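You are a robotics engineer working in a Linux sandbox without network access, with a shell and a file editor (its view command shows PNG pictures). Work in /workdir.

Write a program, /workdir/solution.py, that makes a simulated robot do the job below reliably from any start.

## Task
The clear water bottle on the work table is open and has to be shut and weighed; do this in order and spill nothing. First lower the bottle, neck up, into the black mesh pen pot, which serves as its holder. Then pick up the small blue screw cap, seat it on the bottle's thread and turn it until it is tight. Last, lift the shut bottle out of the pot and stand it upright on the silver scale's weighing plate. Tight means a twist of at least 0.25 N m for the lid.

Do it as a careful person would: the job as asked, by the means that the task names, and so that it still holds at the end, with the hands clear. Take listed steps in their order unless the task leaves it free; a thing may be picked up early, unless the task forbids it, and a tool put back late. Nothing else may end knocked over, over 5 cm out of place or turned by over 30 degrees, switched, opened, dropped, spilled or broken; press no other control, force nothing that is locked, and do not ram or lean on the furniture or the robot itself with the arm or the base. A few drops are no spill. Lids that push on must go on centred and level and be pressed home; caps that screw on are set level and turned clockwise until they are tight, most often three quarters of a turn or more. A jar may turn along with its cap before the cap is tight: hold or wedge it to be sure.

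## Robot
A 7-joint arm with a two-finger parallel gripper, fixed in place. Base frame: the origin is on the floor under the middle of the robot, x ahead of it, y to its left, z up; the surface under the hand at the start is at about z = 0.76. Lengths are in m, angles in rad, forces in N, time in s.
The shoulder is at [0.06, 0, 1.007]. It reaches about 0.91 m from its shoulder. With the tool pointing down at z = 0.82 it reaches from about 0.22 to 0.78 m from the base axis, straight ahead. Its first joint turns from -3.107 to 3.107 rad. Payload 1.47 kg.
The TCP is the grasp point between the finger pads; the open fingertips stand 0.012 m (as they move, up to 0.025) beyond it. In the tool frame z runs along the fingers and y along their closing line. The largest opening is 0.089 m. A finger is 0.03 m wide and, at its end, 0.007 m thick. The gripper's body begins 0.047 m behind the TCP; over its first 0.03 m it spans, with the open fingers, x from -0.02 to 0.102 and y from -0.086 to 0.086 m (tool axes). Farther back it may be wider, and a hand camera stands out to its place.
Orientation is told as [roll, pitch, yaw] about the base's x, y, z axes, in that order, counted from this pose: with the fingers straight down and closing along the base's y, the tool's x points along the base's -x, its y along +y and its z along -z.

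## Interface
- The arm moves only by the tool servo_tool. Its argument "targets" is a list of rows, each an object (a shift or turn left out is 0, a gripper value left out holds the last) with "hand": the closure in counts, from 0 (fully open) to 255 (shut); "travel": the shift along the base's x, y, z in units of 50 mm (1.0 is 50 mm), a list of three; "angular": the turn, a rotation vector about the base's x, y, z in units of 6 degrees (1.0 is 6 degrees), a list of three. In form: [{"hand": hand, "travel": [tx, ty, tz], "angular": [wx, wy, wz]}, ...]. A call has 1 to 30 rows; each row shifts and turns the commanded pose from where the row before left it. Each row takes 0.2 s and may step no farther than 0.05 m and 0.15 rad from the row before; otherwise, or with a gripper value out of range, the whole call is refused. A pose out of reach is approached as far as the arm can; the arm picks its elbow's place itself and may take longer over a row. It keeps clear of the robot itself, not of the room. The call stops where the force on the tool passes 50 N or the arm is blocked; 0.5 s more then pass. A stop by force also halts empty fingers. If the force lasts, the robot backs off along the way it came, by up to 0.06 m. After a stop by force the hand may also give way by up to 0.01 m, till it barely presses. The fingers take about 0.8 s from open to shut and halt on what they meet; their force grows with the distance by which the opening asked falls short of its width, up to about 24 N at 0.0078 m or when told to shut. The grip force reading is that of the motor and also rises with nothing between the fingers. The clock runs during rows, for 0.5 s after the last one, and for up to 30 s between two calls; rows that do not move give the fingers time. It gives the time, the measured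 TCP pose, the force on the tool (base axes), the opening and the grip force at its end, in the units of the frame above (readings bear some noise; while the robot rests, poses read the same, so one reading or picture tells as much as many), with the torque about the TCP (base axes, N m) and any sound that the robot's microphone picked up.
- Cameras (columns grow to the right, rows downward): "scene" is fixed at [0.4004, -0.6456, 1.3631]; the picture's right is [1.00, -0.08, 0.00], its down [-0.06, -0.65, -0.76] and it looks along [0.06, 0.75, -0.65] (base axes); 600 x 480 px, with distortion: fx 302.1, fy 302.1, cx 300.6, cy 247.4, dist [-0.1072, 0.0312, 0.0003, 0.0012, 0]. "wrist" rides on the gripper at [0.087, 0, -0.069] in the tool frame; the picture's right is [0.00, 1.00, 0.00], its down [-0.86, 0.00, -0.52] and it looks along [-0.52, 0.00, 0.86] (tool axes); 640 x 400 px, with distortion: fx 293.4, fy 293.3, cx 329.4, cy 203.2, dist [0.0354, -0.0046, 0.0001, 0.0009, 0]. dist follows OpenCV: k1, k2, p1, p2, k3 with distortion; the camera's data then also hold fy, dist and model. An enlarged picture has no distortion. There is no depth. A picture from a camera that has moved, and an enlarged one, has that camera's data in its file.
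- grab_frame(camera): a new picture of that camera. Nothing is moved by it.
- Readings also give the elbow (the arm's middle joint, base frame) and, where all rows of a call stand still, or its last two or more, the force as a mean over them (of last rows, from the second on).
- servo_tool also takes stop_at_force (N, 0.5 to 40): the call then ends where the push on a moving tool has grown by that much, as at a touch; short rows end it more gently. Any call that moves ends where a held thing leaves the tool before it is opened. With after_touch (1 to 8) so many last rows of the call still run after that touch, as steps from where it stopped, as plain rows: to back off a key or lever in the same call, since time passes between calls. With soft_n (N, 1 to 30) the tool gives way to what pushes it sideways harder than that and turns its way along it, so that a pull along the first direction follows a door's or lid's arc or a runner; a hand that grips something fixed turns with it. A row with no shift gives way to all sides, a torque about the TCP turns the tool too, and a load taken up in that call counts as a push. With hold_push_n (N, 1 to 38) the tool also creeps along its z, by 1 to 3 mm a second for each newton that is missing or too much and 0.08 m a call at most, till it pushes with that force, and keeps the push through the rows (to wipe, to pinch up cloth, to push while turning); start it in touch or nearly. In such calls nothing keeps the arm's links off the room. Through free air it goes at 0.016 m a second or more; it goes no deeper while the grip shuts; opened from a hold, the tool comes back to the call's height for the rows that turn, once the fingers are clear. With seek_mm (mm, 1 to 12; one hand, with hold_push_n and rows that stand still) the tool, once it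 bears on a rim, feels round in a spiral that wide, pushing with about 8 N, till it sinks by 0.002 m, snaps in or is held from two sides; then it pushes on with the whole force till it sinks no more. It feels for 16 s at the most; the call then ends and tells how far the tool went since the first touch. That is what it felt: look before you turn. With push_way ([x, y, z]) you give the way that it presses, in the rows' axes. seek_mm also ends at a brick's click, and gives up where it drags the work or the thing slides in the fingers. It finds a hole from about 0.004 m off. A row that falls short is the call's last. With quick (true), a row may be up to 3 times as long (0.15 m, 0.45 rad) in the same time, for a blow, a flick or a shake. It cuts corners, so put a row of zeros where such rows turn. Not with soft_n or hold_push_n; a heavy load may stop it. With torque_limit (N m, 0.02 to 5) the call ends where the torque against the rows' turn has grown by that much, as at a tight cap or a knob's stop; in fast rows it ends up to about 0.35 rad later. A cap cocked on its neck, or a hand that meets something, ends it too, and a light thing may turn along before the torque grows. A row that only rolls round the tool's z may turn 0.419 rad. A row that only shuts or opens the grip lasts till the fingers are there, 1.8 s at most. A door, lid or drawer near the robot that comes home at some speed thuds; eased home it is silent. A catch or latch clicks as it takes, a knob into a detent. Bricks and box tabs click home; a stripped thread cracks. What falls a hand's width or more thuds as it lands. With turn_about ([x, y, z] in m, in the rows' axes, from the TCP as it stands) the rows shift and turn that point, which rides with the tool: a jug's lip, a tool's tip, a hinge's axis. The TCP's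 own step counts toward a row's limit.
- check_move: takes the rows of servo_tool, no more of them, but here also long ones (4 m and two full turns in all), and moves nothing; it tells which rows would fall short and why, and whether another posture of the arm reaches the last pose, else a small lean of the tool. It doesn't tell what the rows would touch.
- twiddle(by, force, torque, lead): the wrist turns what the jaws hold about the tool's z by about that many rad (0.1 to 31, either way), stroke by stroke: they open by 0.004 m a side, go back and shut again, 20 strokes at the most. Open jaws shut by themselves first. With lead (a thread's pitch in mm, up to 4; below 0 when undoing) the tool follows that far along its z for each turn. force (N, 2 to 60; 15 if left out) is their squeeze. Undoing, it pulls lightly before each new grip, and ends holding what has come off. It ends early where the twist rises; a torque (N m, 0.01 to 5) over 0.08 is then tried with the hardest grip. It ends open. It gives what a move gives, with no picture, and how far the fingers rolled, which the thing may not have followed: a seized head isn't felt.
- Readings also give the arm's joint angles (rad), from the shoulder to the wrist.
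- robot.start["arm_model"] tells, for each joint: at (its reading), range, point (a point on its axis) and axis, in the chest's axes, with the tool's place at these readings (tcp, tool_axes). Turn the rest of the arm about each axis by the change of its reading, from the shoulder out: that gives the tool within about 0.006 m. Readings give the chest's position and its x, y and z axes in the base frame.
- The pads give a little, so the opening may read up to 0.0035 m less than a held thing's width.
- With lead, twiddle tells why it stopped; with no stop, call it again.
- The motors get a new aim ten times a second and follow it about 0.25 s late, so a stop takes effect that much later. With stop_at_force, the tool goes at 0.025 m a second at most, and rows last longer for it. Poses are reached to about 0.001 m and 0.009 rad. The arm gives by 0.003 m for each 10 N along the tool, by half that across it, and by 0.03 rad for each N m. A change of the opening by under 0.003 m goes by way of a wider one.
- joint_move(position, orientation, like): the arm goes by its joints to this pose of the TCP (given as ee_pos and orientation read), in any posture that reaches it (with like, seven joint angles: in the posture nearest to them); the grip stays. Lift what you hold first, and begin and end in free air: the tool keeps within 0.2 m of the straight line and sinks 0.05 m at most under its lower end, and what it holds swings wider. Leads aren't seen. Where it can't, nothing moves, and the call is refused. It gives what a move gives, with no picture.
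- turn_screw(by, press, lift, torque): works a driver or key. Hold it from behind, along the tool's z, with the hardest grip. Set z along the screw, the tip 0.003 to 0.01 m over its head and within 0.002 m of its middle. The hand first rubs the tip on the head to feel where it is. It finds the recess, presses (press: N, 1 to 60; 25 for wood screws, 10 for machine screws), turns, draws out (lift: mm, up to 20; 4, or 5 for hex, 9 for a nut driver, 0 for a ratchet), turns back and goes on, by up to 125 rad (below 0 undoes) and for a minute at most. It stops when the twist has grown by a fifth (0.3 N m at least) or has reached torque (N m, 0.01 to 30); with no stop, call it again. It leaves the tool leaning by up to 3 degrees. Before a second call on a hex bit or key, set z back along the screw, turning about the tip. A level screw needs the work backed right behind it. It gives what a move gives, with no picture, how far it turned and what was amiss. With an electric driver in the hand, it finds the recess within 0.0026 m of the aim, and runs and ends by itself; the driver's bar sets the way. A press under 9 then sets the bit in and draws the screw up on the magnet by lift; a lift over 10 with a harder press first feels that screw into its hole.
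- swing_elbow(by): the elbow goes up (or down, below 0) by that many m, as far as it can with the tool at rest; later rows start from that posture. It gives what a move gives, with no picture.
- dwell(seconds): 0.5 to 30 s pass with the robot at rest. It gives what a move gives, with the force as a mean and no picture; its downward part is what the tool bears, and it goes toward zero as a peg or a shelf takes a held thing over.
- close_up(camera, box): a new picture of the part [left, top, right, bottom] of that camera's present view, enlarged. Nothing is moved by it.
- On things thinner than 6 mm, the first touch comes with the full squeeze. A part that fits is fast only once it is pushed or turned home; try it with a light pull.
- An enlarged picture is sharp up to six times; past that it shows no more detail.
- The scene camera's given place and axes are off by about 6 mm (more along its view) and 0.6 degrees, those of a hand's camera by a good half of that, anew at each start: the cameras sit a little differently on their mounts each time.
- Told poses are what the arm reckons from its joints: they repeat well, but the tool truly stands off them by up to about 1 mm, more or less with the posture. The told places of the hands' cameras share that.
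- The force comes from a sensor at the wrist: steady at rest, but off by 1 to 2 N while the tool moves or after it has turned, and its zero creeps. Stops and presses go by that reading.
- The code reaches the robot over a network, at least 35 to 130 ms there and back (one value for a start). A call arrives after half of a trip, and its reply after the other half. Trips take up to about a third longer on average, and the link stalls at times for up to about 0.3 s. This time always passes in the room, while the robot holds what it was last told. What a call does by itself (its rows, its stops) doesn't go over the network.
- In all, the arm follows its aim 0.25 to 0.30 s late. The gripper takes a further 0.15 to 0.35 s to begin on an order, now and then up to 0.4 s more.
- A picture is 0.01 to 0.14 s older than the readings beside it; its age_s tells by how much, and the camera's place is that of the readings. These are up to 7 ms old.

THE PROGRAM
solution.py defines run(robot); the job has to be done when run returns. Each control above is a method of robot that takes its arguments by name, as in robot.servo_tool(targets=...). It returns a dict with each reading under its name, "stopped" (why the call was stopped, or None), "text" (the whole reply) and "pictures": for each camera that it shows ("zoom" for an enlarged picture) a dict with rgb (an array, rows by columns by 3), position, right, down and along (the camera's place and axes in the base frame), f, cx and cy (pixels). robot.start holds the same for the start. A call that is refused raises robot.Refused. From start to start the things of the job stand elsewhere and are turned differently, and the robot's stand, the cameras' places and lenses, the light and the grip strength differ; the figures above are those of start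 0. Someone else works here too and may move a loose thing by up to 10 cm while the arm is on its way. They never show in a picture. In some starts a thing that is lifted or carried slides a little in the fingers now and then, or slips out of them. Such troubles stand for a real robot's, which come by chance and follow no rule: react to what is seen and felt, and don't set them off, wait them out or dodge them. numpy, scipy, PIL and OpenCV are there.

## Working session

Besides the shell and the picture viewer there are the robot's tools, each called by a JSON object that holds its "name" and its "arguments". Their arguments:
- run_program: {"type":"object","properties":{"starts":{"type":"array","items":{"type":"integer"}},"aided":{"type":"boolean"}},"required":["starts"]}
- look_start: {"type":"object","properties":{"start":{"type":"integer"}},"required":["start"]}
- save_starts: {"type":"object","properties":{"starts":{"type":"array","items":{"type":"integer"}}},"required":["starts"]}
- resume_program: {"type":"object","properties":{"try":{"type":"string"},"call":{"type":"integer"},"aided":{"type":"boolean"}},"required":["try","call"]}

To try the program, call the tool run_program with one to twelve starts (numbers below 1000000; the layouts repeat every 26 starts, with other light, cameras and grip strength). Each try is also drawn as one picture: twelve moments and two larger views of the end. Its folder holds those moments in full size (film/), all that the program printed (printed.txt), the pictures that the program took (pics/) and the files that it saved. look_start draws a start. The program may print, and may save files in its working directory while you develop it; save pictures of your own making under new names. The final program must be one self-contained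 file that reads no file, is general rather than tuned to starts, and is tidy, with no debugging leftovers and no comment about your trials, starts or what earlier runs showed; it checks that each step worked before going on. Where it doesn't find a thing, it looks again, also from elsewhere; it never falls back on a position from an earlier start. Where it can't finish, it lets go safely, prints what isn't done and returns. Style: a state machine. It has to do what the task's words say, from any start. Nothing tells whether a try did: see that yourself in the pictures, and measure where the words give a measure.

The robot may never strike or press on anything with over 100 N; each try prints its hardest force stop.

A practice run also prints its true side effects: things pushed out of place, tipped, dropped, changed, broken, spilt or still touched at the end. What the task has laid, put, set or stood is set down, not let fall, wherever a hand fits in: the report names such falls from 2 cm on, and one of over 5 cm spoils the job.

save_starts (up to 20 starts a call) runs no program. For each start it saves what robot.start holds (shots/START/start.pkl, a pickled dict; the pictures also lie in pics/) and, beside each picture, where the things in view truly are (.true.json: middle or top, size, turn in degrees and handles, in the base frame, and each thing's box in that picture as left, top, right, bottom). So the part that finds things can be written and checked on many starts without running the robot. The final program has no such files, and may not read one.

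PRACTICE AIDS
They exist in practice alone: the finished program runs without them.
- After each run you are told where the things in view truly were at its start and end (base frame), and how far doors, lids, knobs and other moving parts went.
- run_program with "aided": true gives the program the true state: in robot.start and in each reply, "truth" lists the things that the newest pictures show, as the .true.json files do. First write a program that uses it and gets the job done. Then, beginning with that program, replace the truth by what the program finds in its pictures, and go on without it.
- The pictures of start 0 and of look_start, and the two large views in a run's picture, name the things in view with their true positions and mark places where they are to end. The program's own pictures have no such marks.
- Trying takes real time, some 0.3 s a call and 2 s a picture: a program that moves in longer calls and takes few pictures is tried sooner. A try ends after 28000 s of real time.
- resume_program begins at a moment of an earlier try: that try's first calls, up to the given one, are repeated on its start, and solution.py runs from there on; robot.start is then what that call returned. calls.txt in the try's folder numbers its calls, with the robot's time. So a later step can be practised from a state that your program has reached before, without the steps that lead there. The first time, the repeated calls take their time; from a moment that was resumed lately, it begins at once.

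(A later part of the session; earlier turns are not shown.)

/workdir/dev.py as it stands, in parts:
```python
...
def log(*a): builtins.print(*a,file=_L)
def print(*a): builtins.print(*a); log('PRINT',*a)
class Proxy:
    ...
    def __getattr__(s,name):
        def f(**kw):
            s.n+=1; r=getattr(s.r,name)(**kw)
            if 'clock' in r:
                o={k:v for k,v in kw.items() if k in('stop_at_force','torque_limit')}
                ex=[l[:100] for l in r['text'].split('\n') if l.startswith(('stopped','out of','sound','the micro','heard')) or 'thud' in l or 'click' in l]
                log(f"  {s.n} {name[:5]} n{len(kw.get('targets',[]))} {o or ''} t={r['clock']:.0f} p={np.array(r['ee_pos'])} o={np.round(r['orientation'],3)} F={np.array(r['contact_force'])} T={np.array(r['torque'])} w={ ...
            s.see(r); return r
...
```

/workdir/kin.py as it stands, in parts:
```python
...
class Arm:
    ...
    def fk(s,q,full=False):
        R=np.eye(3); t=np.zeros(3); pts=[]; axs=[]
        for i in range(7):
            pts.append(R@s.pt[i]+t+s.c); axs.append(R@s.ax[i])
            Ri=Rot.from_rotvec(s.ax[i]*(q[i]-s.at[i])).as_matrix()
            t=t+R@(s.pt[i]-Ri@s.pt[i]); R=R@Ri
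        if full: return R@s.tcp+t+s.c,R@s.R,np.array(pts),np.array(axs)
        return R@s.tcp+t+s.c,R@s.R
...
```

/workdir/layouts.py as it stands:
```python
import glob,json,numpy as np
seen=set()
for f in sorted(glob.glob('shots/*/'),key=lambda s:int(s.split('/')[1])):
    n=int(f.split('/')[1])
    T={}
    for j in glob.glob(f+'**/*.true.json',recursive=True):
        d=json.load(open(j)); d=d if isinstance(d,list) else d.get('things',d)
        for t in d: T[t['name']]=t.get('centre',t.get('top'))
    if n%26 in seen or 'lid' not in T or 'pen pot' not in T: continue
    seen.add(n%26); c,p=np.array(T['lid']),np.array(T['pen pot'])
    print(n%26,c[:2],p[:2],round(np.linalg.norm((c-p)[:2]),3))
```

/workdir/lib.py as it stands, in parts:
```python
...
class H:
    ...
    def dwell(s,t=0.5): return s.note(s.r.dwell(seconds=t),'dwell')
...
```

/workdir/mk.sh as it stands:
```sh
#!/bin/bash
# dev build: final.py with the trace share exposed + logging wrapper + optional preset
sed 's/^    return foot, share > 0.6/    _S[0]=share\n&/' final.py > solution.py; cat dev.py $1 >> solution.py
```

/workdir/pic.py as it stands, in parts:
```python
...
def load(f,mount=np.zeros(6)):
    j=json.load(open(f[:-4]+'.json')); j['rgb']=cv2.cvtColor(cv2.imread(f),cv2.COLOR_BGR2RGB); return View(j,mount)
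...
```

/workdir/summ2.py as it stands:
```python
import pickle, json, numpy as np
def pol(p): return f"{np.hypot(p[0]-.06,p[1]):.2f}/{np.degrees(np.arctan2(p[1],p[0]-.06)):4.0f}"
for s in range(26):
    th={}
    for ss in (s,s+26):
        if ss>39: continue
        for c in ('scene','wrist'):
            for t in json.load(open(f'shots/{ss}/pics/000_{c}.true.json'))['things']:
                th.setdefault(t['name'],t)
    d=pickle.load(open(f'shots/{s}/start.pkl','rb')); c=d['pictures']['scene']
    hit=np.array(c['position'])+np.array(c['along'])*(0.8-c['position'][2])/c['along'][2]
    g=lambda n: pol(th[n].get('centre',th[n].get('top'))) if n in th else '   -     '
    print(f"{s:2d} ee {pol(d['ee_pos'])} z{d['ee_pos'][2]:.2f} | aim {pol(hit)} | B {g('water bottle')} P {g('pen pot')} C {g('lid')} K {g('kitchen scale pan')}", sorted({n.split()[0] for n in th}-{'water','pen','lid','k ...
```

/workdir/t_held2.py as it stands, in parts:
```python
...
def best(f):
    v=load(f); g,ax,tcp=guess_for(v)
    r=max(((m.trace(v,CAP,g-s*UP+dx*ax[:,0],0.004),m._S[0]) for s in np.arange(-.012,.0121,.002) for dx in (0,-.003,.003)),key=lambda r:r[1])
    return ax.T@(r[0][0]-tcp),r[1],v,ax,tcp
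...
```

View /workdir/runs/053_start4009/film.png

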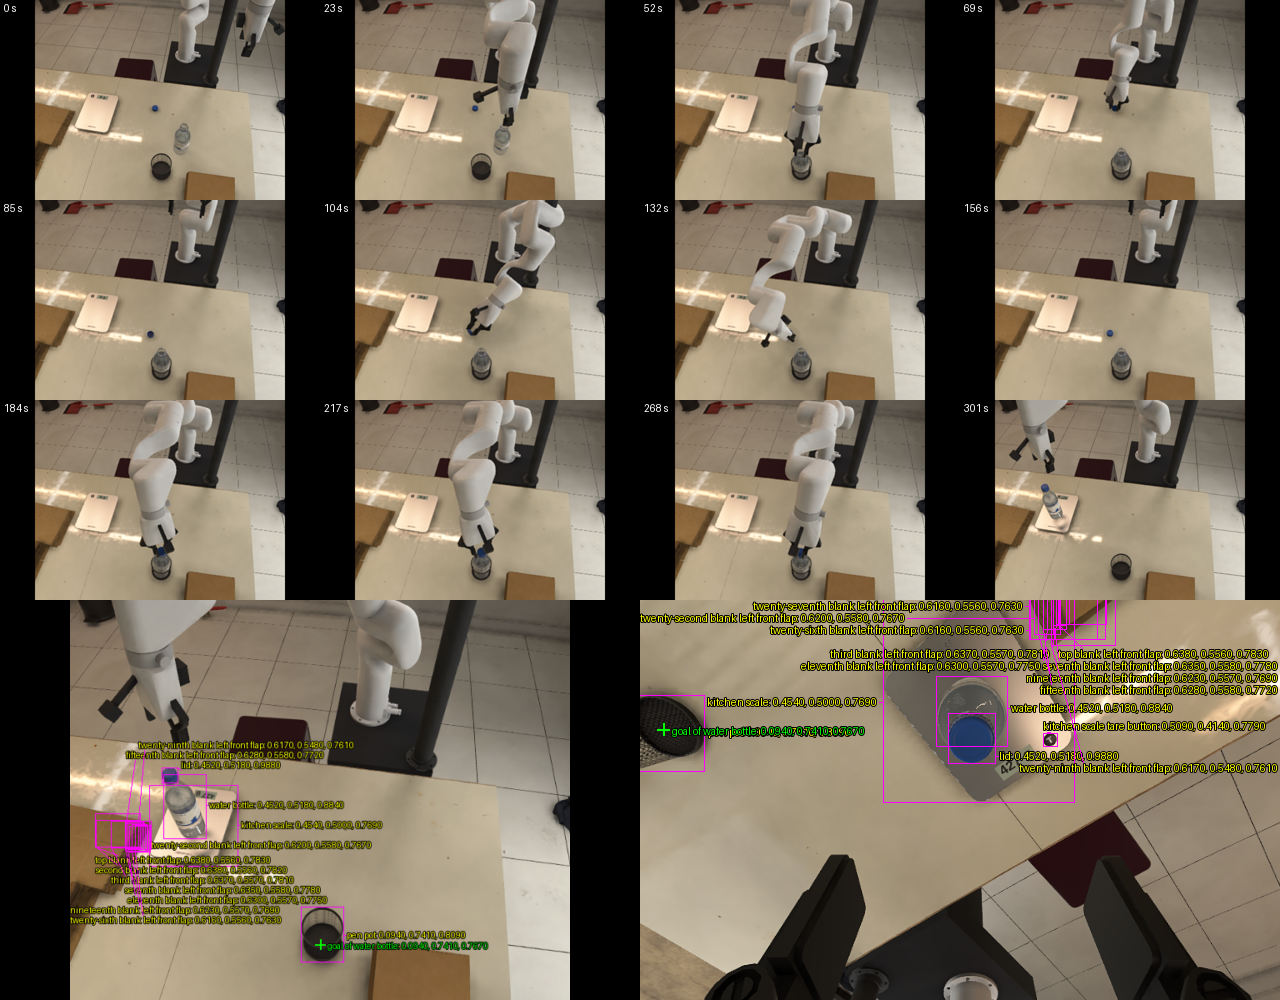

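View /workdir/v/end053.png

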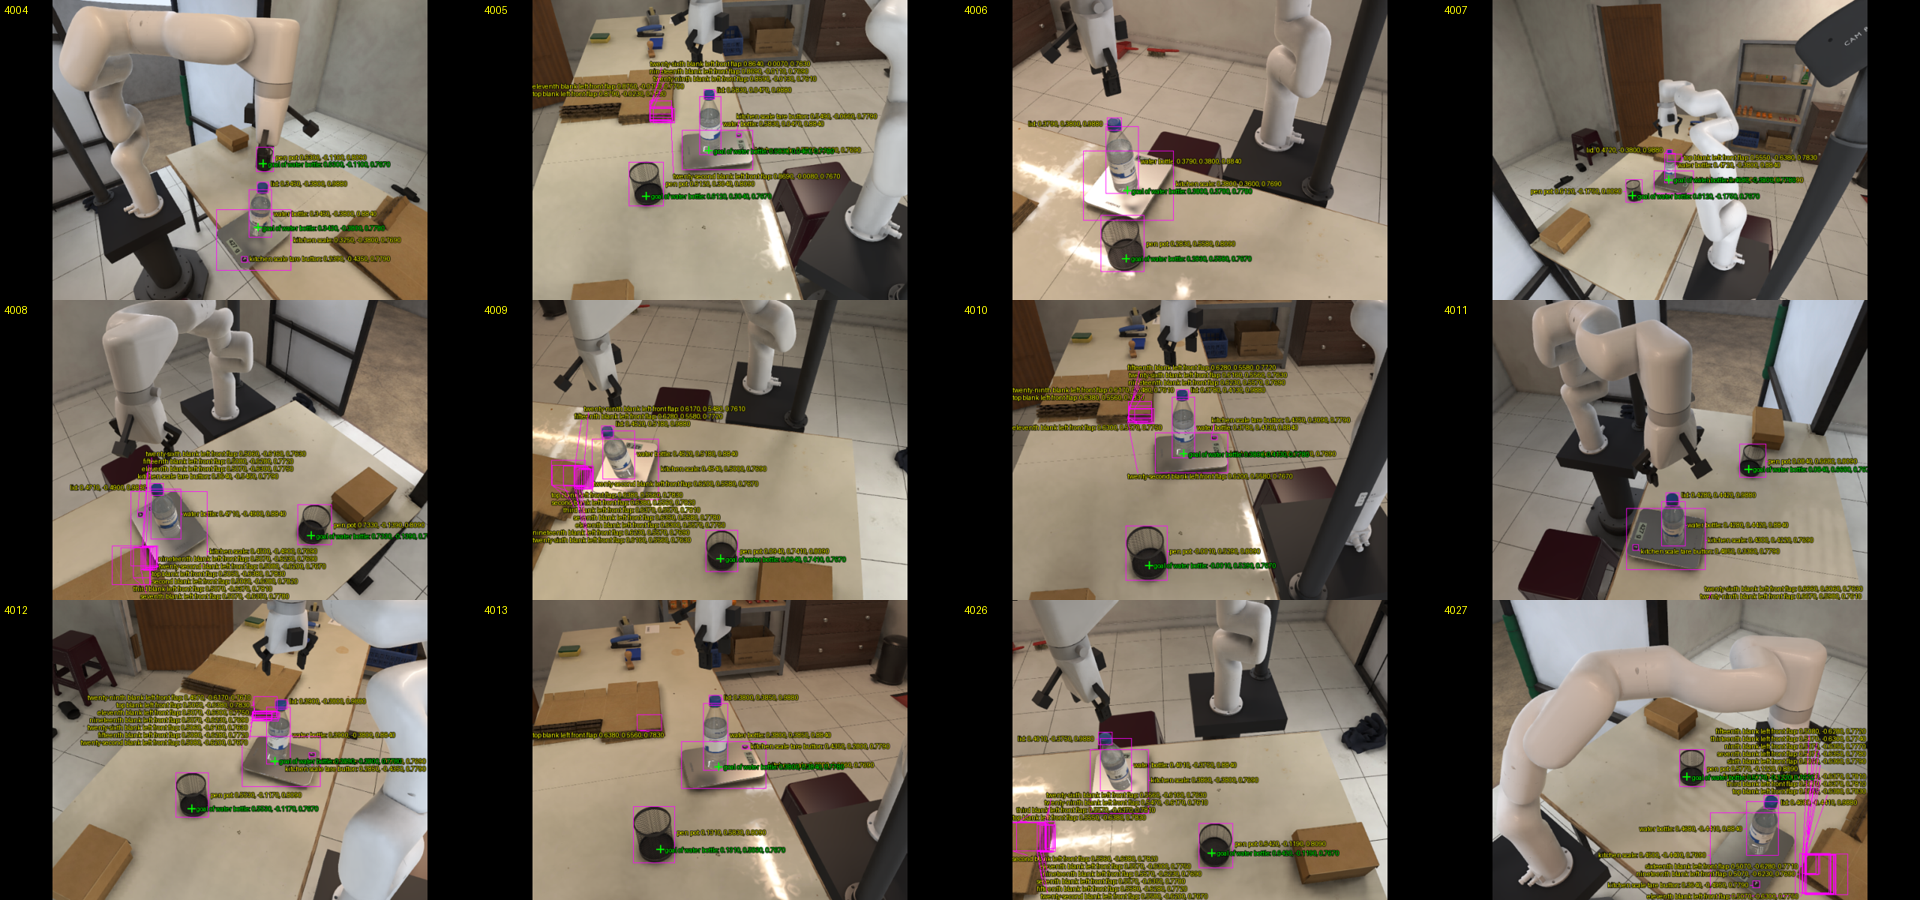

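```bash
cd /workdir && cat > probe_block.py <<'E'
import numpy as np
def run(robot):
    s=robot.start
    print('START',s['text'][:1500])
    r=robot.grab_frame(camera='scene')
    from PIL import Image
    Image.fromarray(np.asarray(r['pictures']['scene']['rgb'])).save('probe_scene.png')
    r=robot.dwell(seconds=0.5)
    print('DWELL',r['text'][:900])
E
cp probe_block.py solution.py
```

```text
(no output)
```

{"name": "resume_program", "arguments": {"try": "053_start4009", "call": 85, "aided": false}}

```text
start 4009: the program ran to its end; ended at 110 s after 2 calls; force stops 0; side effects: none; picture: runs/054_start4009/film.png
truly, at the start (base frame, m): water bottle middle [0.025, 0.626, 0.866], turned 108.0 degrees; pen pot middle [0.094, 0.74, 0.809], turned 76.0 degrees; kitchen scale pan top [0.454, 0.518, 0.778], turned 0.0 degrees
truly, at the end (base frame, m): water bottle middle [0.094, 0.74, 0.87], turned 102.0 degrees; pen pot middle [0.094, 0.74, 0.809], turned 76.0 degrees; kitchen scale pan top [0.454, 0.518, 0.778], turned 0.0 degrees; lid middle [0.174, 0.572, 0.776], turned -41.0 degrees; kraft box right lid flap middle [-0.014, 0.809, 0.827], turned to 77.0 degrees (shut 90.0, open 0.0); kraft box right side wall middle [-0.02, 0.81, 0.801], turned to 90.0 degrees (shut 90.0, open 0.0); kitchen scale middle [0.454, 0.5, 0.769], turned 0.0 degrees; kraft box lid lip middle [-0.106, 0.747, 0.824], turned to 79.0 degrees (shut 90.0, open 0.0); kraft box front wall middle [-0.106, 0.753, 0.801], turned to 90.5 degrees (shut 90.0, open 0.0); kraft box lid middle [-0.106, 0.809, 0.843], turned to 90.6 degrees (shut 90.0, open 0.0); kitchen scale tare button middle [0.509, 0.414, 0.779], slid to -0.0 (shut 0.0, open 0.002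); kraft box back wall middle [-0.106, 0.867, 0.802], turned to 90.1 degrees (shut 90.0, open 0.0); kraft box left lid flap middle [-0.198, 0.809, 0.827], turned to 77.0 degrees (shut 90.0, open 0.0)
truly, parts that move: kraft box lid lip turns from 90 (shut) to 0 (open) degrees: 79 at the start, 79 to 79 on the way, 79 at the end; kraft box right lid flap turns from 90 (shut) to 0 (open) degrees: 77 at the start, 77 to 77 on the way, 77 at the end; kraft box lid turns from 90 (shut) to 0 (open) degrees: 90.6 at the start, 90.6 to 90.6 on the way, 90.6 at the end; kraft box front wall turns from 90 (shut) to 0 (open) degrees: 90.5 at the start, 90.5 to 90.5 on the way, 90.5 at the end; kraft box right side wall turns from 90 (shut) to 0 (open) degrees: 90 at the start, 90 to 90 on the way, 90 at the end; kraft box left lip tab turns from 90 (shut) to 0 (open) degrees: 90 at the start, 90 to 90 on the way, 90 at the end; kraft box left lid flap turns from 90 (shut) to 0 (open) degrees: 77 at the start, 77 to 77 on the way, 77 at the end; kraft box back wall turns from 90 (shut) to 0 (open) degrees: 90.1 at the start, 90.1 to 90.1 on the way, 90.1 at the end
START clock: 108.5
ee_pos: [0.1573, 0.5629, 0.8281]
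orientation: [-0.004, 0.958, -2.288]
contact_force: [-0.1, -0.2, -0.1]
mean force: [-0.13, -0.08, -0.08]
torque: [0.04, -0.02, 0.0]
opening: 0.054
gripper_force: 0.1
joint angles: [2.464, 0.805, -0.78, 2.288, 0.888, -0.401, 0.218]
elbow: [-0.101, 0.1771, 1.1829]
joints allow a turn about the tool's z of: [3.491, 0.0]
chest position: [0.0, 0.0001, 1.0071]
chest axes: [[1.0, 0.0, 0.0], [0.0, 1.0, 0.0], [0.0, 0.0, 1.0]]
stops so far: 1
DWELL clock: 109.8
ee_pos: [0.1573, 0.5629, 0.8282]
orientation: [-0.004, 0.958, -2.288]
contact_force: [-0.2, -0.1, -0.1]
mean force: [-0.22, -0.13, -0.07]
torque: [0.03, -0.02, -0.02]
opening: 0.054
gripper_force: 0.0
joint angles: [2.464, 0.805, -0.78, 2.288, 0.888, -0.401, 0.218]
elbow: [-0.101, 0.1771, 1.1829]
chest position: [0.0, 0.0001, 1.0071]
chest axes: [[1.0, 0.0, 0.0], [0.0, 1.0, 0.0], [0.0, 0.0, 1.0]]
stops so far: 1
```

```bash
cd /workdir && cp final_v8.py solution.py && ls runs | tail -2
```

```text
053_start4027
054_start4009
```

```bash
cd /workdir && ls runs/054_start4009 runs/054_start4009/film; python - <<'E'
from PIL import Image
import glob
a=Image.open('runs/054_start4009/probe_scene.png').convert('RGB')
b=Image.open('runs/053_start4009/film/05_104s.png').convert('RGB')
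print(a.size,b.size)
M=Image.new('RGB',(1400,700))
M.paste(a.crop((300,0,600,300)).resize((700,700),Image.LANCZOS),(0,0))
w,h=b.size
M.paste(b.crop((w//2,0,w,int(h*300/480))).resize((700,700),Image.LANCZOS),(700,0))
M.save('v/block4009.png')
E
grep -l "near the robot" runs/*/printed.txt runs/*/log.txt 2>/dev/null; cat kin.py | head -50
```

```text
runs/054_start4009:
calls.txt
film
film.png
pics
printed.txt
probe_scene.png
solution.py

runs/054_start4009/film:
00_0s.png
01_13s.png
02_23s.png
03_35s.png
04_52s.png
05_57s.png
06_69s.png
07_75s.png
08_85s.png
09_97s.png
10_104s.png
11_110s.png
(600, 480) (640, 400)
runs/053_start4009/printed.txt
import numpy as np, pickle
from scipy.spatial.transform import Rotation as Rot
from scipy.optimize import least_squares
def frame(a,t):
    x=np.array([np.cos(t)*np.cos(a),np.cos(t)*np.sin(a),np.sin(t)]); z=np.array([np.sin(t)*np.cos(a),np.sin(t)*np.sin(a),-np.cos(t)])
    return np.column_stack([x,np.cross(z,x),z])
class Arm:
    def __init__(s,st):
        m=st['arm_model']; s.at=np.array(m['at']); s.rng=np.array(m['range']); s.pt=np.array(m['point']); s.ax=np.array(m['axis']); s.ax/=np.linalg.norm(s.ax,axis=1)[:,None]
        s.tcp=np.array(m['tcp']); s.R=np.array(m['tool_axes']).T; s.c=np.array(st['chest position'])
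    def fk(s,q,full=False):
        R=np.eye(3); t=np.zeros(3); pts=[]; axs=[]
        for i in range(7):
            pts.append(R@s.pt[i]+t+s.c); axs.append(R@s.ax[i])
            Ri=Rot.from_rotvec(s.ax[i]*(q[i]-s.at[i])).as_matrix()
            t=t+R@(s.pt[i]-Ri@s.pt[i]); R=R@Ri
        if full: return R@s.tcp+t+s.c,R@s.R,np.array(pts),np.array(axs)
        return R@s.tcp+t+s.c,R@s.R
if __name__=='__main__':
    np.set_printoptions(precision=4,suppress=True)
    st=pickle.load(open('shots/0/start.pkl','rb')); A=Arm(st)
    print(A.fk(np.zeros(7),True))
    for s in range(0,26): print(s,pickle.load(open(f'shots/{s}/start.pkl','rb'))['joint angles'])
    L=np.hypot(.293,.0525)+np.hypot(.3425,.0775)
    for z in (0.775,0.9,0.96,0.975,1.0,1.08,1.12,1.2):
        out=[]
        for t in np.radians([0,10,20,30,45,60,90]):
            up=.247*np.cos(t)-.076*np.sin(t); back=.247*np.sin(t)+.076*np.cos(t)
            out.append(np.sqrt(L*L-(z+up-1.007)**2)+back)
        print(z,np.array(out))
```

View /workdir/v/block4009.png

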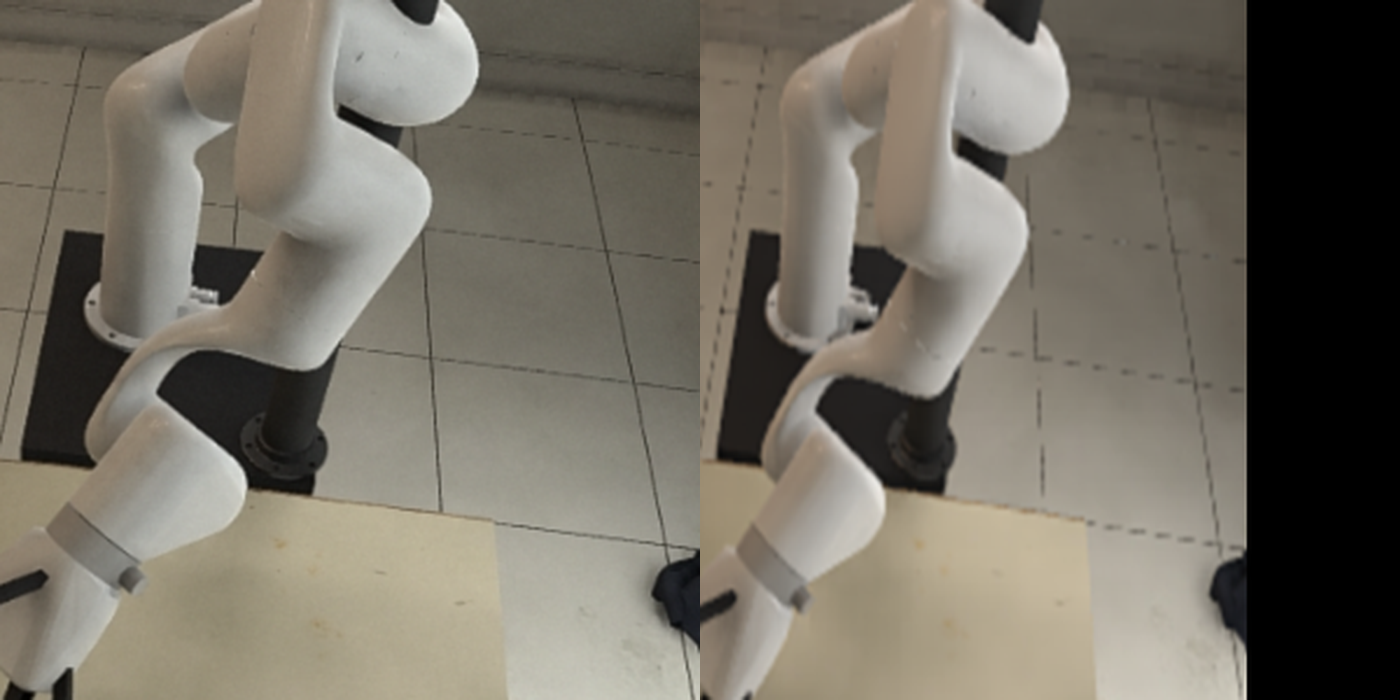

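```bash
cd /workdir && cat runs/053_start4009/pics/000_scene.json | head -c 700; echo; python - <<'E'
import json,numpy as np,cv2,glob
from PIL import Image, ImageDraw
def cam(p):
    d=json.load(open(p)); return d
def proj(d,P):
    A=np.array([d['right'],d['down'],d['along']]); L=(P-np.array(d['position']))@A.T
    x,y=L[...,0]/L[...,2],L[...,1]/L[...,2]
    k1,k2,p1,p2,k3=d.get('dist',[0]*5); r2=x*x+y*y; g=1+r2*(k1+r2*(k2+r2*k3))
    return np.stack([x*g*d['f']+d['cx'],y*g*d.get('fy',d['f'])+d['cy']],-1)
d=cam('runs/053_start4009/pics/000_scene.json')
from scipy.optimize import least_squares
for z in (0.72,0.74,0.76):
    print(z,least_squares(lambda v: proj(d,np.array([v[0],v[1],z]))-[422,191],[0,0]).x)
mast=np.array([-0.12,0.13])
ims=[]
for r in ['053_start4009','053_start4006','053_start4013','053_start4004','053_start4011','052_start3015','052_start3014','052_start3020','053_start4005','052_start3017','053_start4026','052_start3018']:
    d=cam(f'runs/{r}/pics/000_scene.json'); im=Image.open(f'runs/{r}/pics/000_scene.png').convert('RGB'); D=ImageDraw.Draw(im)
    m=least_squares(lambda v: proj(cam('runs/053_start4009/pics/000_scene.json'),np.array([v[0],v[1],0.74]))-[422,191],[0,0]).x
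    pts=proj(d,np.array([[*m,z] for z in np.linspace(0.74,1.3,8)]))
    for p in pts: D.ellipse([p[0]-2,p[1]-2,p[0]+2,p[1]+2],fill=(255,0,0))
    D.text((4,4),r,fill=(255,255,0)); ims.append(im.resize((450,360)))
M=Image.new('RGB',(1800,1080))
for k,c in enumerate(ims): M.paste(c,(450*(k%4),360*(k//4)))
M.save('v/mast.png')
E
```

```text
{"position": [0.0475, 1.0331, 1.6856], "right": [-0.9874, -0.1579, 0.0], "down": [-0.1288, 0.805, -0.5792], "along": [0.0915, -0.5719, -0.8152], "f": 532.1, "cx": 300.6, "cy": 247.4, "fy": 532.0, "dist": [-0.1072, 0.0312, 0.0003, 0.0012, 0], "model": "radial", "age_s": 0.12}
0.72 [-0.1083954   0.14346666]
0.74 [-0.10516641  0.1618932 ]
0.76 [-0.10193743  0.18031974]
```

View /workdir/v/mast.png

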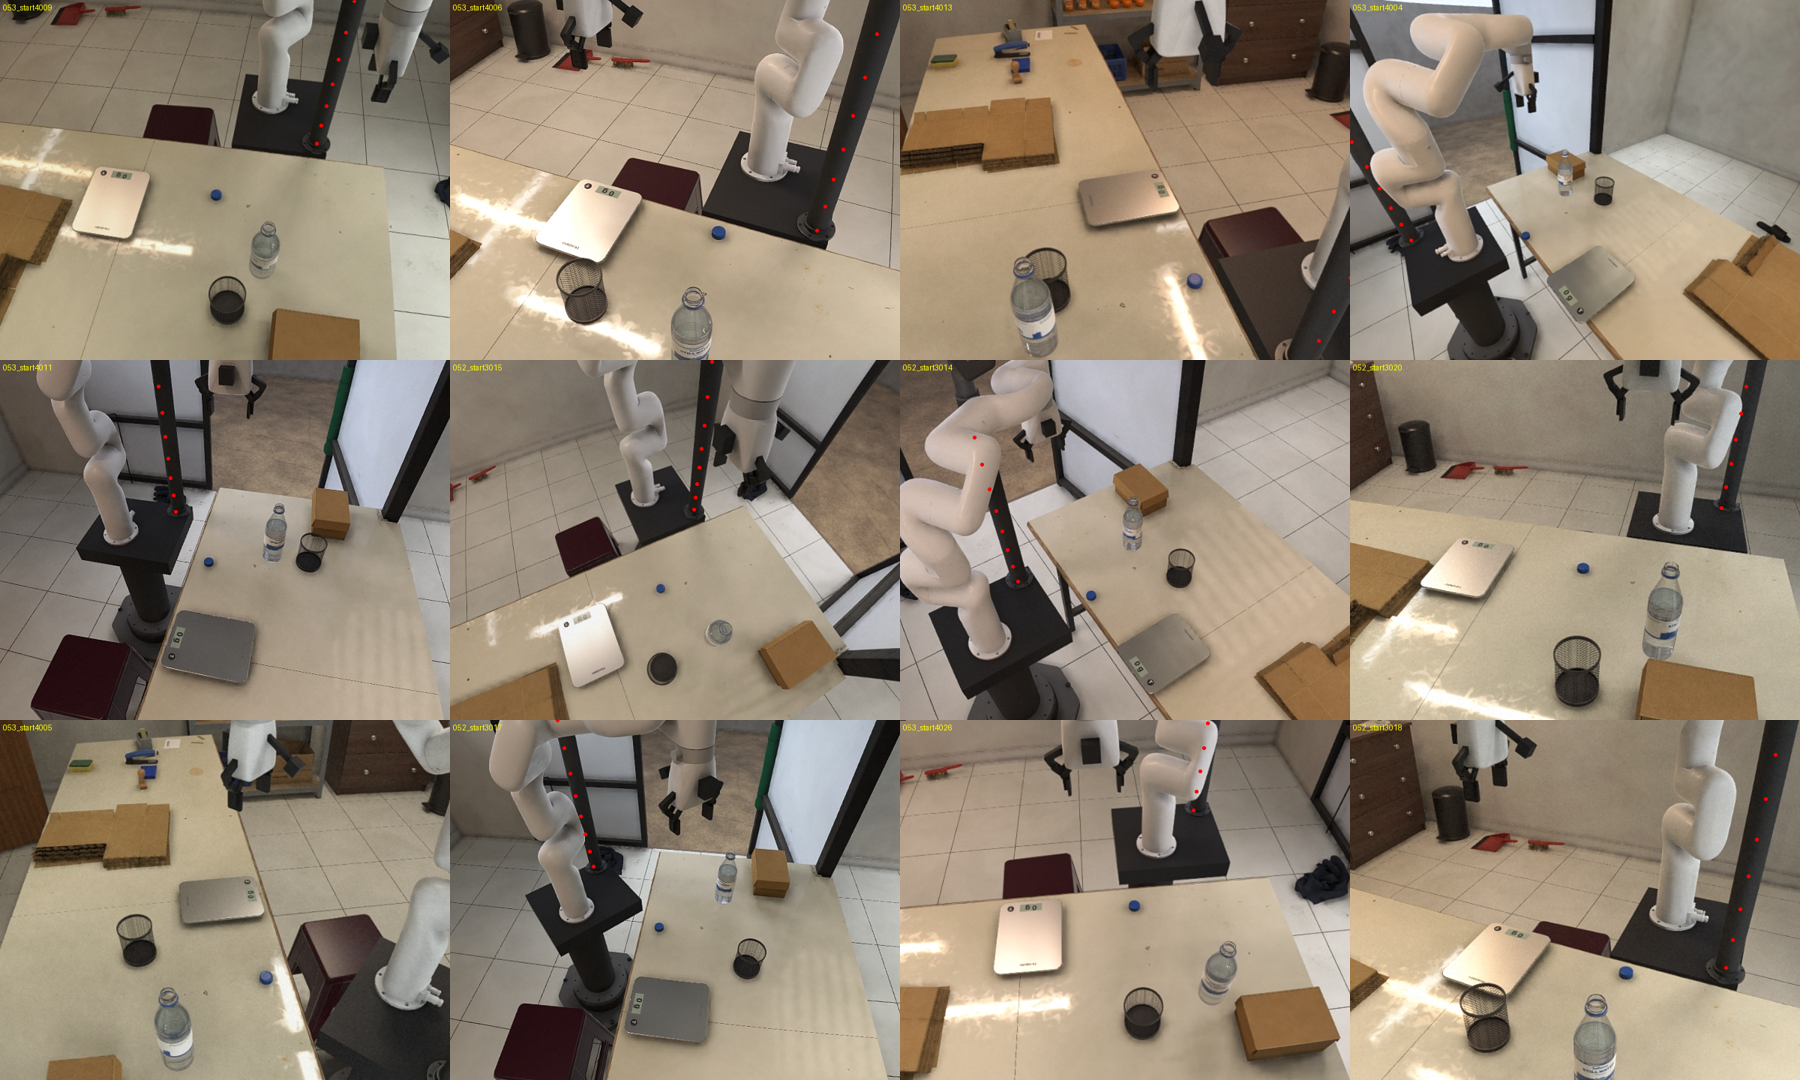

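```bash
cd /workdir && python - <<'E'
s=open('dev.py').read()
old="w={r['opening']} g={r['gripper_force']}\",*ex)"
new="w={r['opening']} g={r['gripper_force']} E={np.round(r['elbow'],3)} Q={np.round(r['joint angles'],2)}\",*ex)"
assert s.count(old)==1
open('dev.py','w').write(s.replace(old,new))
E
./mk.sh; cat > elbow.py <<'E'
import sys,glob,re,pickle,numpy as np
from kin import Arm
A=Arm(pickle.load(open('shots/0/start.pkl','rb')))
MAST=np.array([-0.11,0.16])
def near(q):
    _,_,P,X=A.fk(q,True)
    pts=[P[3]+X[3]*k for k in np.linspace(-0.03,0.03,3)]
    for a,b in ((P[1],P[3]),(P[3],P[5])): pts+=[a+(b-a)*k for k in np.linspace(0,1,9)]
    return np.linalg.norm(np.array(pts)[:,:2]-MAST,axis=1).min()
for R in sorted(sum([glob.glob(f'runs/{p}*') for p in sys.argv[1:]],[])):
    st='';best={}
    for l in open(R+'/log.txt'):
        if l.startswith('STATE'): st=l.split()[1]
        m=re.search(r'E=\[([^]]*)\] Q=\[([^]]*)\]',l)
        if m:
            e=np.array(m[1].split(),float); q=np.array(m[2].split(),float)
            d=near(q)
            if d<best.get(st,(9,))[0]: best[st]=(d,e)
    print(R,' '.join(f'{k}:{v[0]:.2f}' for k,v in best.items()))
E
python layouts.py 2>/dev/null | cut -c1-110 || python summ2.py | cut -c1-110
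```

```text
1 [0.323 0.182] [0.61  0.304] 0.312
2 [0.1  0.29] [0.283 0.556] 0.323
3 [ 0.38 -0.1 ] [ 0.607 -0.176] 0.239
4 [ 0.38 -0.21] [ 0.732 -0.139] 0.359
6 [0.1   0.325] [-0.001  0.528] 0.227
7 [0.15  0.352] [0.084 0.667] 0.322
9 [0.1   0.296] [0.132 0.582] 0.288
10 [ 0.38  -0.185] [ 0.56  -0.213] 0.182
11 [0.1   0.386] [0.156 0.546] 0.17
14 [0.15  0.298] [0.267 0.619] 0.342
16 [0.1   0.339] [0.258 0.581] 0.289
17 [ 0.256 -0.1  ] [ 0.522 -0.196] 0.283
19 [0.351 0.209] [0.536 0.399] 0.265
20 [0.257 0.43 ] [0.205 0.744] 0.318
22 [ 0.316 -0.1  ] [ 0.641 -0.119] 0.326
23 [ 0.38 -0.16] [ 0.576 -0.122] 0.2
24 [0.1   0.324] [0.192 0.595] 0.286
25 [0.171 0.43 ] [0.266 0.663] 0.252
12 [ 0.239 -0.1  ] [ 0.505 -0.288] 0.326
```

{"name": "run_program", "arguments": {"starts": [3021,3022,3025,3014], "aided": true}}

```text
start 3021: the program ran to its end; ended at 202 s after 149 calls; force stops 0; side effects: none; picture: runs/055_start3021/film.png
truly, at the start (base frame, m): water bottle middle [0.025, 0.626, 0.866], turned 108.0 degrees; pen pot middle [0.094, 0.74, 0.809], turned 76.0 degrees; kitchen scale pan top [0.454, 0.518, 0.778], turned 0.0 degrees; kitchen scale tare button middle [0.509, 0.414, 0.779], slid to -0.0 (shut 0.0, open 0.002); lid middle [0.174, 0.43, 0.766], turned 0.0 degrees; kitchen scale middle [0.454, 0.5, 0.769], turned 0.0 degrees
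truly, at the end (base frame, m): water bottle middle [0.453, 0.52, 0.884], turned 51.0 degrees; pen pot middle [0.094, 0.741, 0.809], turned 74.0 degrees; lid middle [0.453, 0.52, 0.988], turned 95.0 degrees; kitchen scale middle [0.454, 0.5, 0.769], turned 0.0 degrees; kitchen scale tare button middle [0.509, 0.414, 0.779], slid to -0.0 (shut 0.0, open 0.002); top blank left front flap middle [0.638, 0.556, 0.783], turned to -0.0 degrees (shut 90.0, open 0.0); second blank left front flap middle [0.638, 0.556, 0.782], turned to -0.0 degrees (shut 90.0, open 0.0); third blank left front flap middle [0.637, 0.557, 0.781], turned to -0.0 degrees (shut 90.0, open 0.0); eleventh blank left front flap middle [0.63, 0.557, 0.775], turned to -0.0 degrees (shut 90.0, open 0.0); seventh blank left front flap middle [0.635, 0.558, 0.778], turned to -0.0 degrees (shut 90.0, open 0.0); nineteenth blank left front flap middle [0.623, 0.557, 0.769], turned to -0.0 degrees (shut 90.0, open 0.0); fifteenth blank left front flap middle [0.628, 0.558, 0.772], turned to -0.0 degrees (shut 90.0, open 0.0); twenty-second blank left front flap middle [0.62, 0.558, 0.767], turned to -0.0 degrees (shut 90.0, open 0.0); twenty-sixth blank left front flap middle [0.616, 0.556, 0.763], turned to 0.0 degrees (shut 90.0, open 0.0); twenty-seventh blank left front flap middle [0.616, 0.556, 0.763], turned to 0.0 degrees (shut 90.0, open 0.0); twenty-ninth blank left front flap middle [0.617, 0.548, 0.761], turned to 0.0 degrees (shut 90.0, open 0.0)
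truly, parts that move: kitchen scale tare button slides from 0 (shut) to 2 (open) mm: -0 at the start, -0 to -0 on the way, -0 at the end; kraft box right lip tab turns from 90 (shut) to 0 (open) degrees: 90 at the start, 90 to 90 on the way, 90 at the end; kraft box lid lip turns from 90 (shut) to 0 (open) degrees: 79 at the start, 79 to 79 on the way, 79 at the end; kraft box right lid flap turns from 90 (shut) to 0 (open) degrees: 77 at the start, 77 to 77 on the way, 77 at the end; kraft box lid turns from 90 (shut) to 0 (open) degrees: 90.6 at the start, 90.6 to 90.6 on the way, 90.6 at the end; kraft box front wall turns from 90 (shut) to 0 (open) degrees: 90.5 at the start, 90.5 to 90.5 on the way, 90.5 at the end; kraft box right side wall turns from 90 (shut) to 0 (open) degrees: 90 at the start, 90 to 90 on the way, 90 at the end; kraft box left lid flap turns from 90 (shut) to 0 (open) degrees: 77 at the start, 77 to 77 on the way, 77 at the end
Done: the bottle is shut tight and stands on the scale.

start 3022: the program ran to its end; ended at 186 s after 135 calls; force stops 0; side effects: none; picture: runs/055_start3022/film.png
truly, at the start (base frame, m): water bottle middle [0.171, 0.519, 0.866], turned -112.0 degrees; pen pot middle [-0.001, 0.528, 0.809], turned -147.0 degrees; kitchen scale pan top [0.38, 0.413, 0.778], turned 0.0 degrees; kitchen scale middle [0.38, 0.395, 0.769], turned 0.0 degrees; kitchen scale tare button middle [0.435, 0.309, 0.779], slid to -0.0 (shut 0.0, open 0.002); lid middle [0.1, 0.325, 0.766], turned 0.0 degrees
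truly, at the end (base frame, m): water bottle middle [0.378, 0.413, 0.884], turned -162.0 degrees; pen pot middle [0.0, 0.53, 0.809], turned -150.0 degrees; kitchen scale pan top [0.38, 0.413, 0.778], turned 0.0 degrees; lid middle [0.378, 0.413, 0.988], turned 118.0 degrees; kitchen scale middle [0.38, 0.395, 0.769], turned 0.0 degrees; kitchen scale tare button middle [0.435, 0.309, 0.779], slid to -0.0 (shut 0.0, open 0.002); top blank left front flap middle [0.638, 0.556, 0.783], turned to -0.0 degrees (shut 90.0, open 0.0); third blank left front flap middle [0.637, 0.557, 0.781], turned to -0.0 degrees (shut 90.0, open 0.0); eleventh blank left front flap middle [0.63, 0.557, 0.775], turned to -0.0 degrees (shut 90.0, open 0.0); fifth blank left front flap middle [0.636, 0.557, 0.78], turned to -0.0 degrees (shut 90.0, open 0.0); twenty-ninth blank left front flap middle [0.617, 0.548, 0.761], turned to 0.0 degrees (shut 90.0, open 0.0); twelfth blank left front flap middle [0.63, 0.557, 0.774], turned to -0.0 degrees (shut 90.0, open 0.0); nineteenth blank left front flap middle [0.623, 0.557, 0.769], turned to -0.0 degrees (shut 90.0, open 0.0); seventh blank left front flap middle [0.635, 0.558, 0.778], turned to -0.0 degrees (shut 90.0, open 0.0); twenty-sixth blank left front flap middle [0.616, 0.556, 0.763], turned to 0.0 degrees (shut 90.0, open 0.0); thirteenth blank left front flap middle [0.63, 0.557, 0.774], turned to -0.0 degrees (shut 90.0, open 0.0)
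truly, parts that move: kitchen scale tare button slides from 0 (shut) to 2 (open) mm: -0 at the start, -0 to -0 on the way, -0 at the end; kraft box right lip tab turns from 90 (shut) to 0 (open) degrees: 90 at the start, 90 to 90 on the way, 90 at the end; kraft box right lid flap turns from 90 (shut) to 0 (open) degrees: 77 at the start, 77 to 77 on the way, 77 at the end; kraft box right side wall turns from 90 (shut) to 0 (open) degrees: 90 at the start, 90 to 90 on the way, 90 at the end; kraft box right front flap turns from 90 (shut) to 0 (open) degrees: 90 at the start, 90 to 90 on the way, 90 at the end; kraft box lid lip turns from 90 (shut) to 0 (open) degrees: 79 at the start, 79 to 79 on the way, 79 at the end; kraft box lid turns from 90 (shut) to 0 (open) degrees: 90.6 at the start, 90.6 to 90.6 on the way, 90.6 at the end; kraft box front wall turns from 90 (shut) to 0 (open) degrees: 90.5 at the start, 90.5 to 90.5 on the way, 90.5 at the end
Done: the bottle is shut tight and stands on the scale.

start 3025: the program ran to its end; ended at 235 s after 175 calls; force stops 0; side effects: none; picture: runs/055_start3025/film.png
truly, at the start (base frame, m): water bottle middle [0.035, 0.609, 0.866], turned 89.0 degrees; pen pot middle [0.132, 0.582, 0.809], turned 88.0 degrees; kitchen scale pan top [0.38, 0.384, 0.778], turned 0.0 degrees; kitchen scale middle [0.38, 0.366, 0.769], turned 0.0 degrees; kitchen scale tare button middle [0.435, 0.28, 0.779], slid to -0.0 (shut 0.0, open 0.002)
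truly, at the end (base frame, m): water bottle middle [0.378, 0.384, 0.884], turned 24.0 degrees; pen pot middle [0.133, 0.581, 0.809], turned 86.0 degrees; lid middle [0.378, 0.384, 0.988], turned 117.0 degrees; kitchen scale middle [0.38, 0.366, 0.769], turned 0.0 degrees; kitchen scale tare button middle [0.435, 0.28, 0.779], slid to -0.0 (shut 0.0, open 0.002)
truly, parts that move: kitchen scale tare button slides from 0 (shut) to 2 (open) mm: -0 at the start, -0 to -0 on the way, -0 at the end; kraft box right lid flap turns from 90 (shut) to 0 (open) degrees: 77 at the start, 77 to 77 on the way, 77 at the end; kraft box right lip tab turns from 90 (shut) to 0 (open) degrees: 90 at the start, 90 to 90 on the way, 90 at the end; kraft box right side wall turns from 90 (shut) to 0 (open) degrees: 90 at the start, 90 to 90 on the way, 90 at the end; kraft box lid turns from 90 (shut) to 0 (open) degrees: 90.6 at the start, 90.6 to 90.6 on the way, 90.6 at the end; kraft box lid lip turns from 90 (shut) to 0 (open) degrees: 79 at the start, 79 to 79 on the way, 79 at the end; kraft box front wall turns from 90 (shut) to 0 (open) degrees: 90.5 at the start, 90.5 to 90.5 on the way, 90.5 at the end; kraft box left lid flap turns from 90 (shut) to 0 (open) degrees: 77 at the start, 77 to 77 on the way, 77 at the end
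take_bottle: the bottle did not come up with the hand
take_bottle: stopped in row 8: the held thing left the tool; the commanded pose is now the measured one
Done: the bottle is shut tight and stands on the scale.

start 3014: the program ran to its end; ended at 238 s after 175 calls; force stops 0; side effects: none; picture: runs/055_start3014/film.png
truly, at the start (base frame, m): water bottle middle [-0.006, 0.55, 0.866], turned 2.0 degrees; pen pot middle [0.192, 0.595, 0.809], turned -11.0 degrees; kitchen scale pan top [0.38, 0.412, 0.778], turned 0.0 degrees; kraft box lid lip middle [-0.18, 0.641, 0.824], turned to 79.0 degrees (shut 90.0, open 0.0); kraft box right lip tab middle [-0.093, 0.657, 0.821], turned to 90.0 degrees (shut 90.0, open 0.0); kraft box front wall middle [-0.18, 0.647, 0.801], turned to 90.5 degrees (shut 90.0, open 0.0)
truly, at the end (base frame, m): water bottle middle [0.379, 0.41, 0.884], turned -67.0 degrees; pen pot middle [0.194, 0.597, 0.809], turned -13.0 degrees; lid middle [0.379, 0.41, 0.988], turned 122.0 degrees; kitchen scale middle [0.38, 0.394, 0.769], turned 0.0 degrees; kitchen scale tare button middle [0.435, 0.308, 0.779], slid to -0.0 (shut 0.0, open 0.002)
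truly, parts that move: kraft box lid lip turns from 90 (shut) to 0 (open) degrees: 79 at the start, 79 to 79 on the way, 79 at the end; kraft box right lip tab turns from 90 (shut) to 0 (open) degrees: 90 at the start, 90 to 90 on the way, 90 at the end; kraft box front wall turns from 90 (shut) to 0 (open) degrees: 90.5 at the start, 90.5 to 90.5 on the way, 90.5 at the end; kraft box right lid flap turns from 90 (shut) to 0 (open) degrees: 77 at the start, 77 to 77 on the way, 77 at the end; kraft box lid turns from 90 (shut) to 0 (open) degrees: 90.6 at the start, 90.6 to 90.6 on the way, 90.6 at the end; kraft box right side wall turns from 90 (shut) to 0 (open) degrees: 90 at the start, 90 to 90 on the way, 90 at the end; kraft box left lid flap turns from 90 (shut) to 0 (open) degrees: 77 at the start, 77 to 77 on the way, 77 at the end; kraft box left lip tab turns from 90 (shut) to 0 (open) degrees: 90 at the start, 90 to 90 on the way, 90 at the end
take_bottle: stopped in row 8: the held thing left the tool; the commanded pose is now the measured one
take_bottle: stopped in row 8: the held thing left the tool; the commanded pose is now the measured one
Done: the bottle is shut tight and stands on the scale.
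```

```bash
cd /workdir && cp final_v8.py solution.py; python elbow.py 055; python summ.py 055
```

```text
runs/055_start3014 survey:0.16 calibrate:0.14 take_bottle:0.14 recover:0.16 into_pot:0.16 take_cap:0.17 seat_cap:0.20 start_thread:0.18 run_down:0.18 tighten:0.19 take_shut_bottle:0.20 onto_scale:0.20 check:0.22
runs/055_start3021 survey:0.16 calibrate:0.14 take_bottle:0.15 into_pot:0.15 take_cap:0.18 seat_cap:0.20 start_thread:0.15 run_down:0.15 tighten:0.16 take_shut_bottle:0.16 onto_scale:0.20 check:0.23
runs/055_start3022 survey:0.16 calibrate:0.17 take_bottle:0.18 into_pot:0.15 take_cap:0.16 seat_cap:0.15 start_thread:0.15 run_down:0.15 tighten:0.15 take_shut_bottle:0.15 onto_scale:0.20 check:0.22
runs/055_start3025 survey:0.16 calibrate:0.14 take_bottle:0.15 recover:0.15 into_pot:0.15 take_cap:0.17 seat_cap:0.18 start_thread:0.16 run_down:0.16 tighten:0.18 take_shut_bottle:0.18 onto_scale:0.20 check:0.21
055   3014 L24 t=238 F=26 turn 247+14 pot 3mm -2° pan [ -1  -2 106] t0 seats 1 {'take_bottle': 3} | take_bottle: the held thing left the tool / take_bottle: the held thing left the tool 
055   3021 L 5 t=202 F=25 turn 250+10 pot 1mm -2° pan [ -1   2 106] t0 seats 1  |  
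055   3022 L 6 t=186 F=27 turn 248+10 pot 2mm -3° pan [ -2   0 106] t0 seats 1  |  
055   3025 L 9 t=235 F=27 turn 245+14 pot 1mm -2° pan [ -2   0 106] t0 seats 1 {'take_bottle': 3} | take_bottle: the bottle did not come up with the hand / take_bottle: the held thing left the tool 
```

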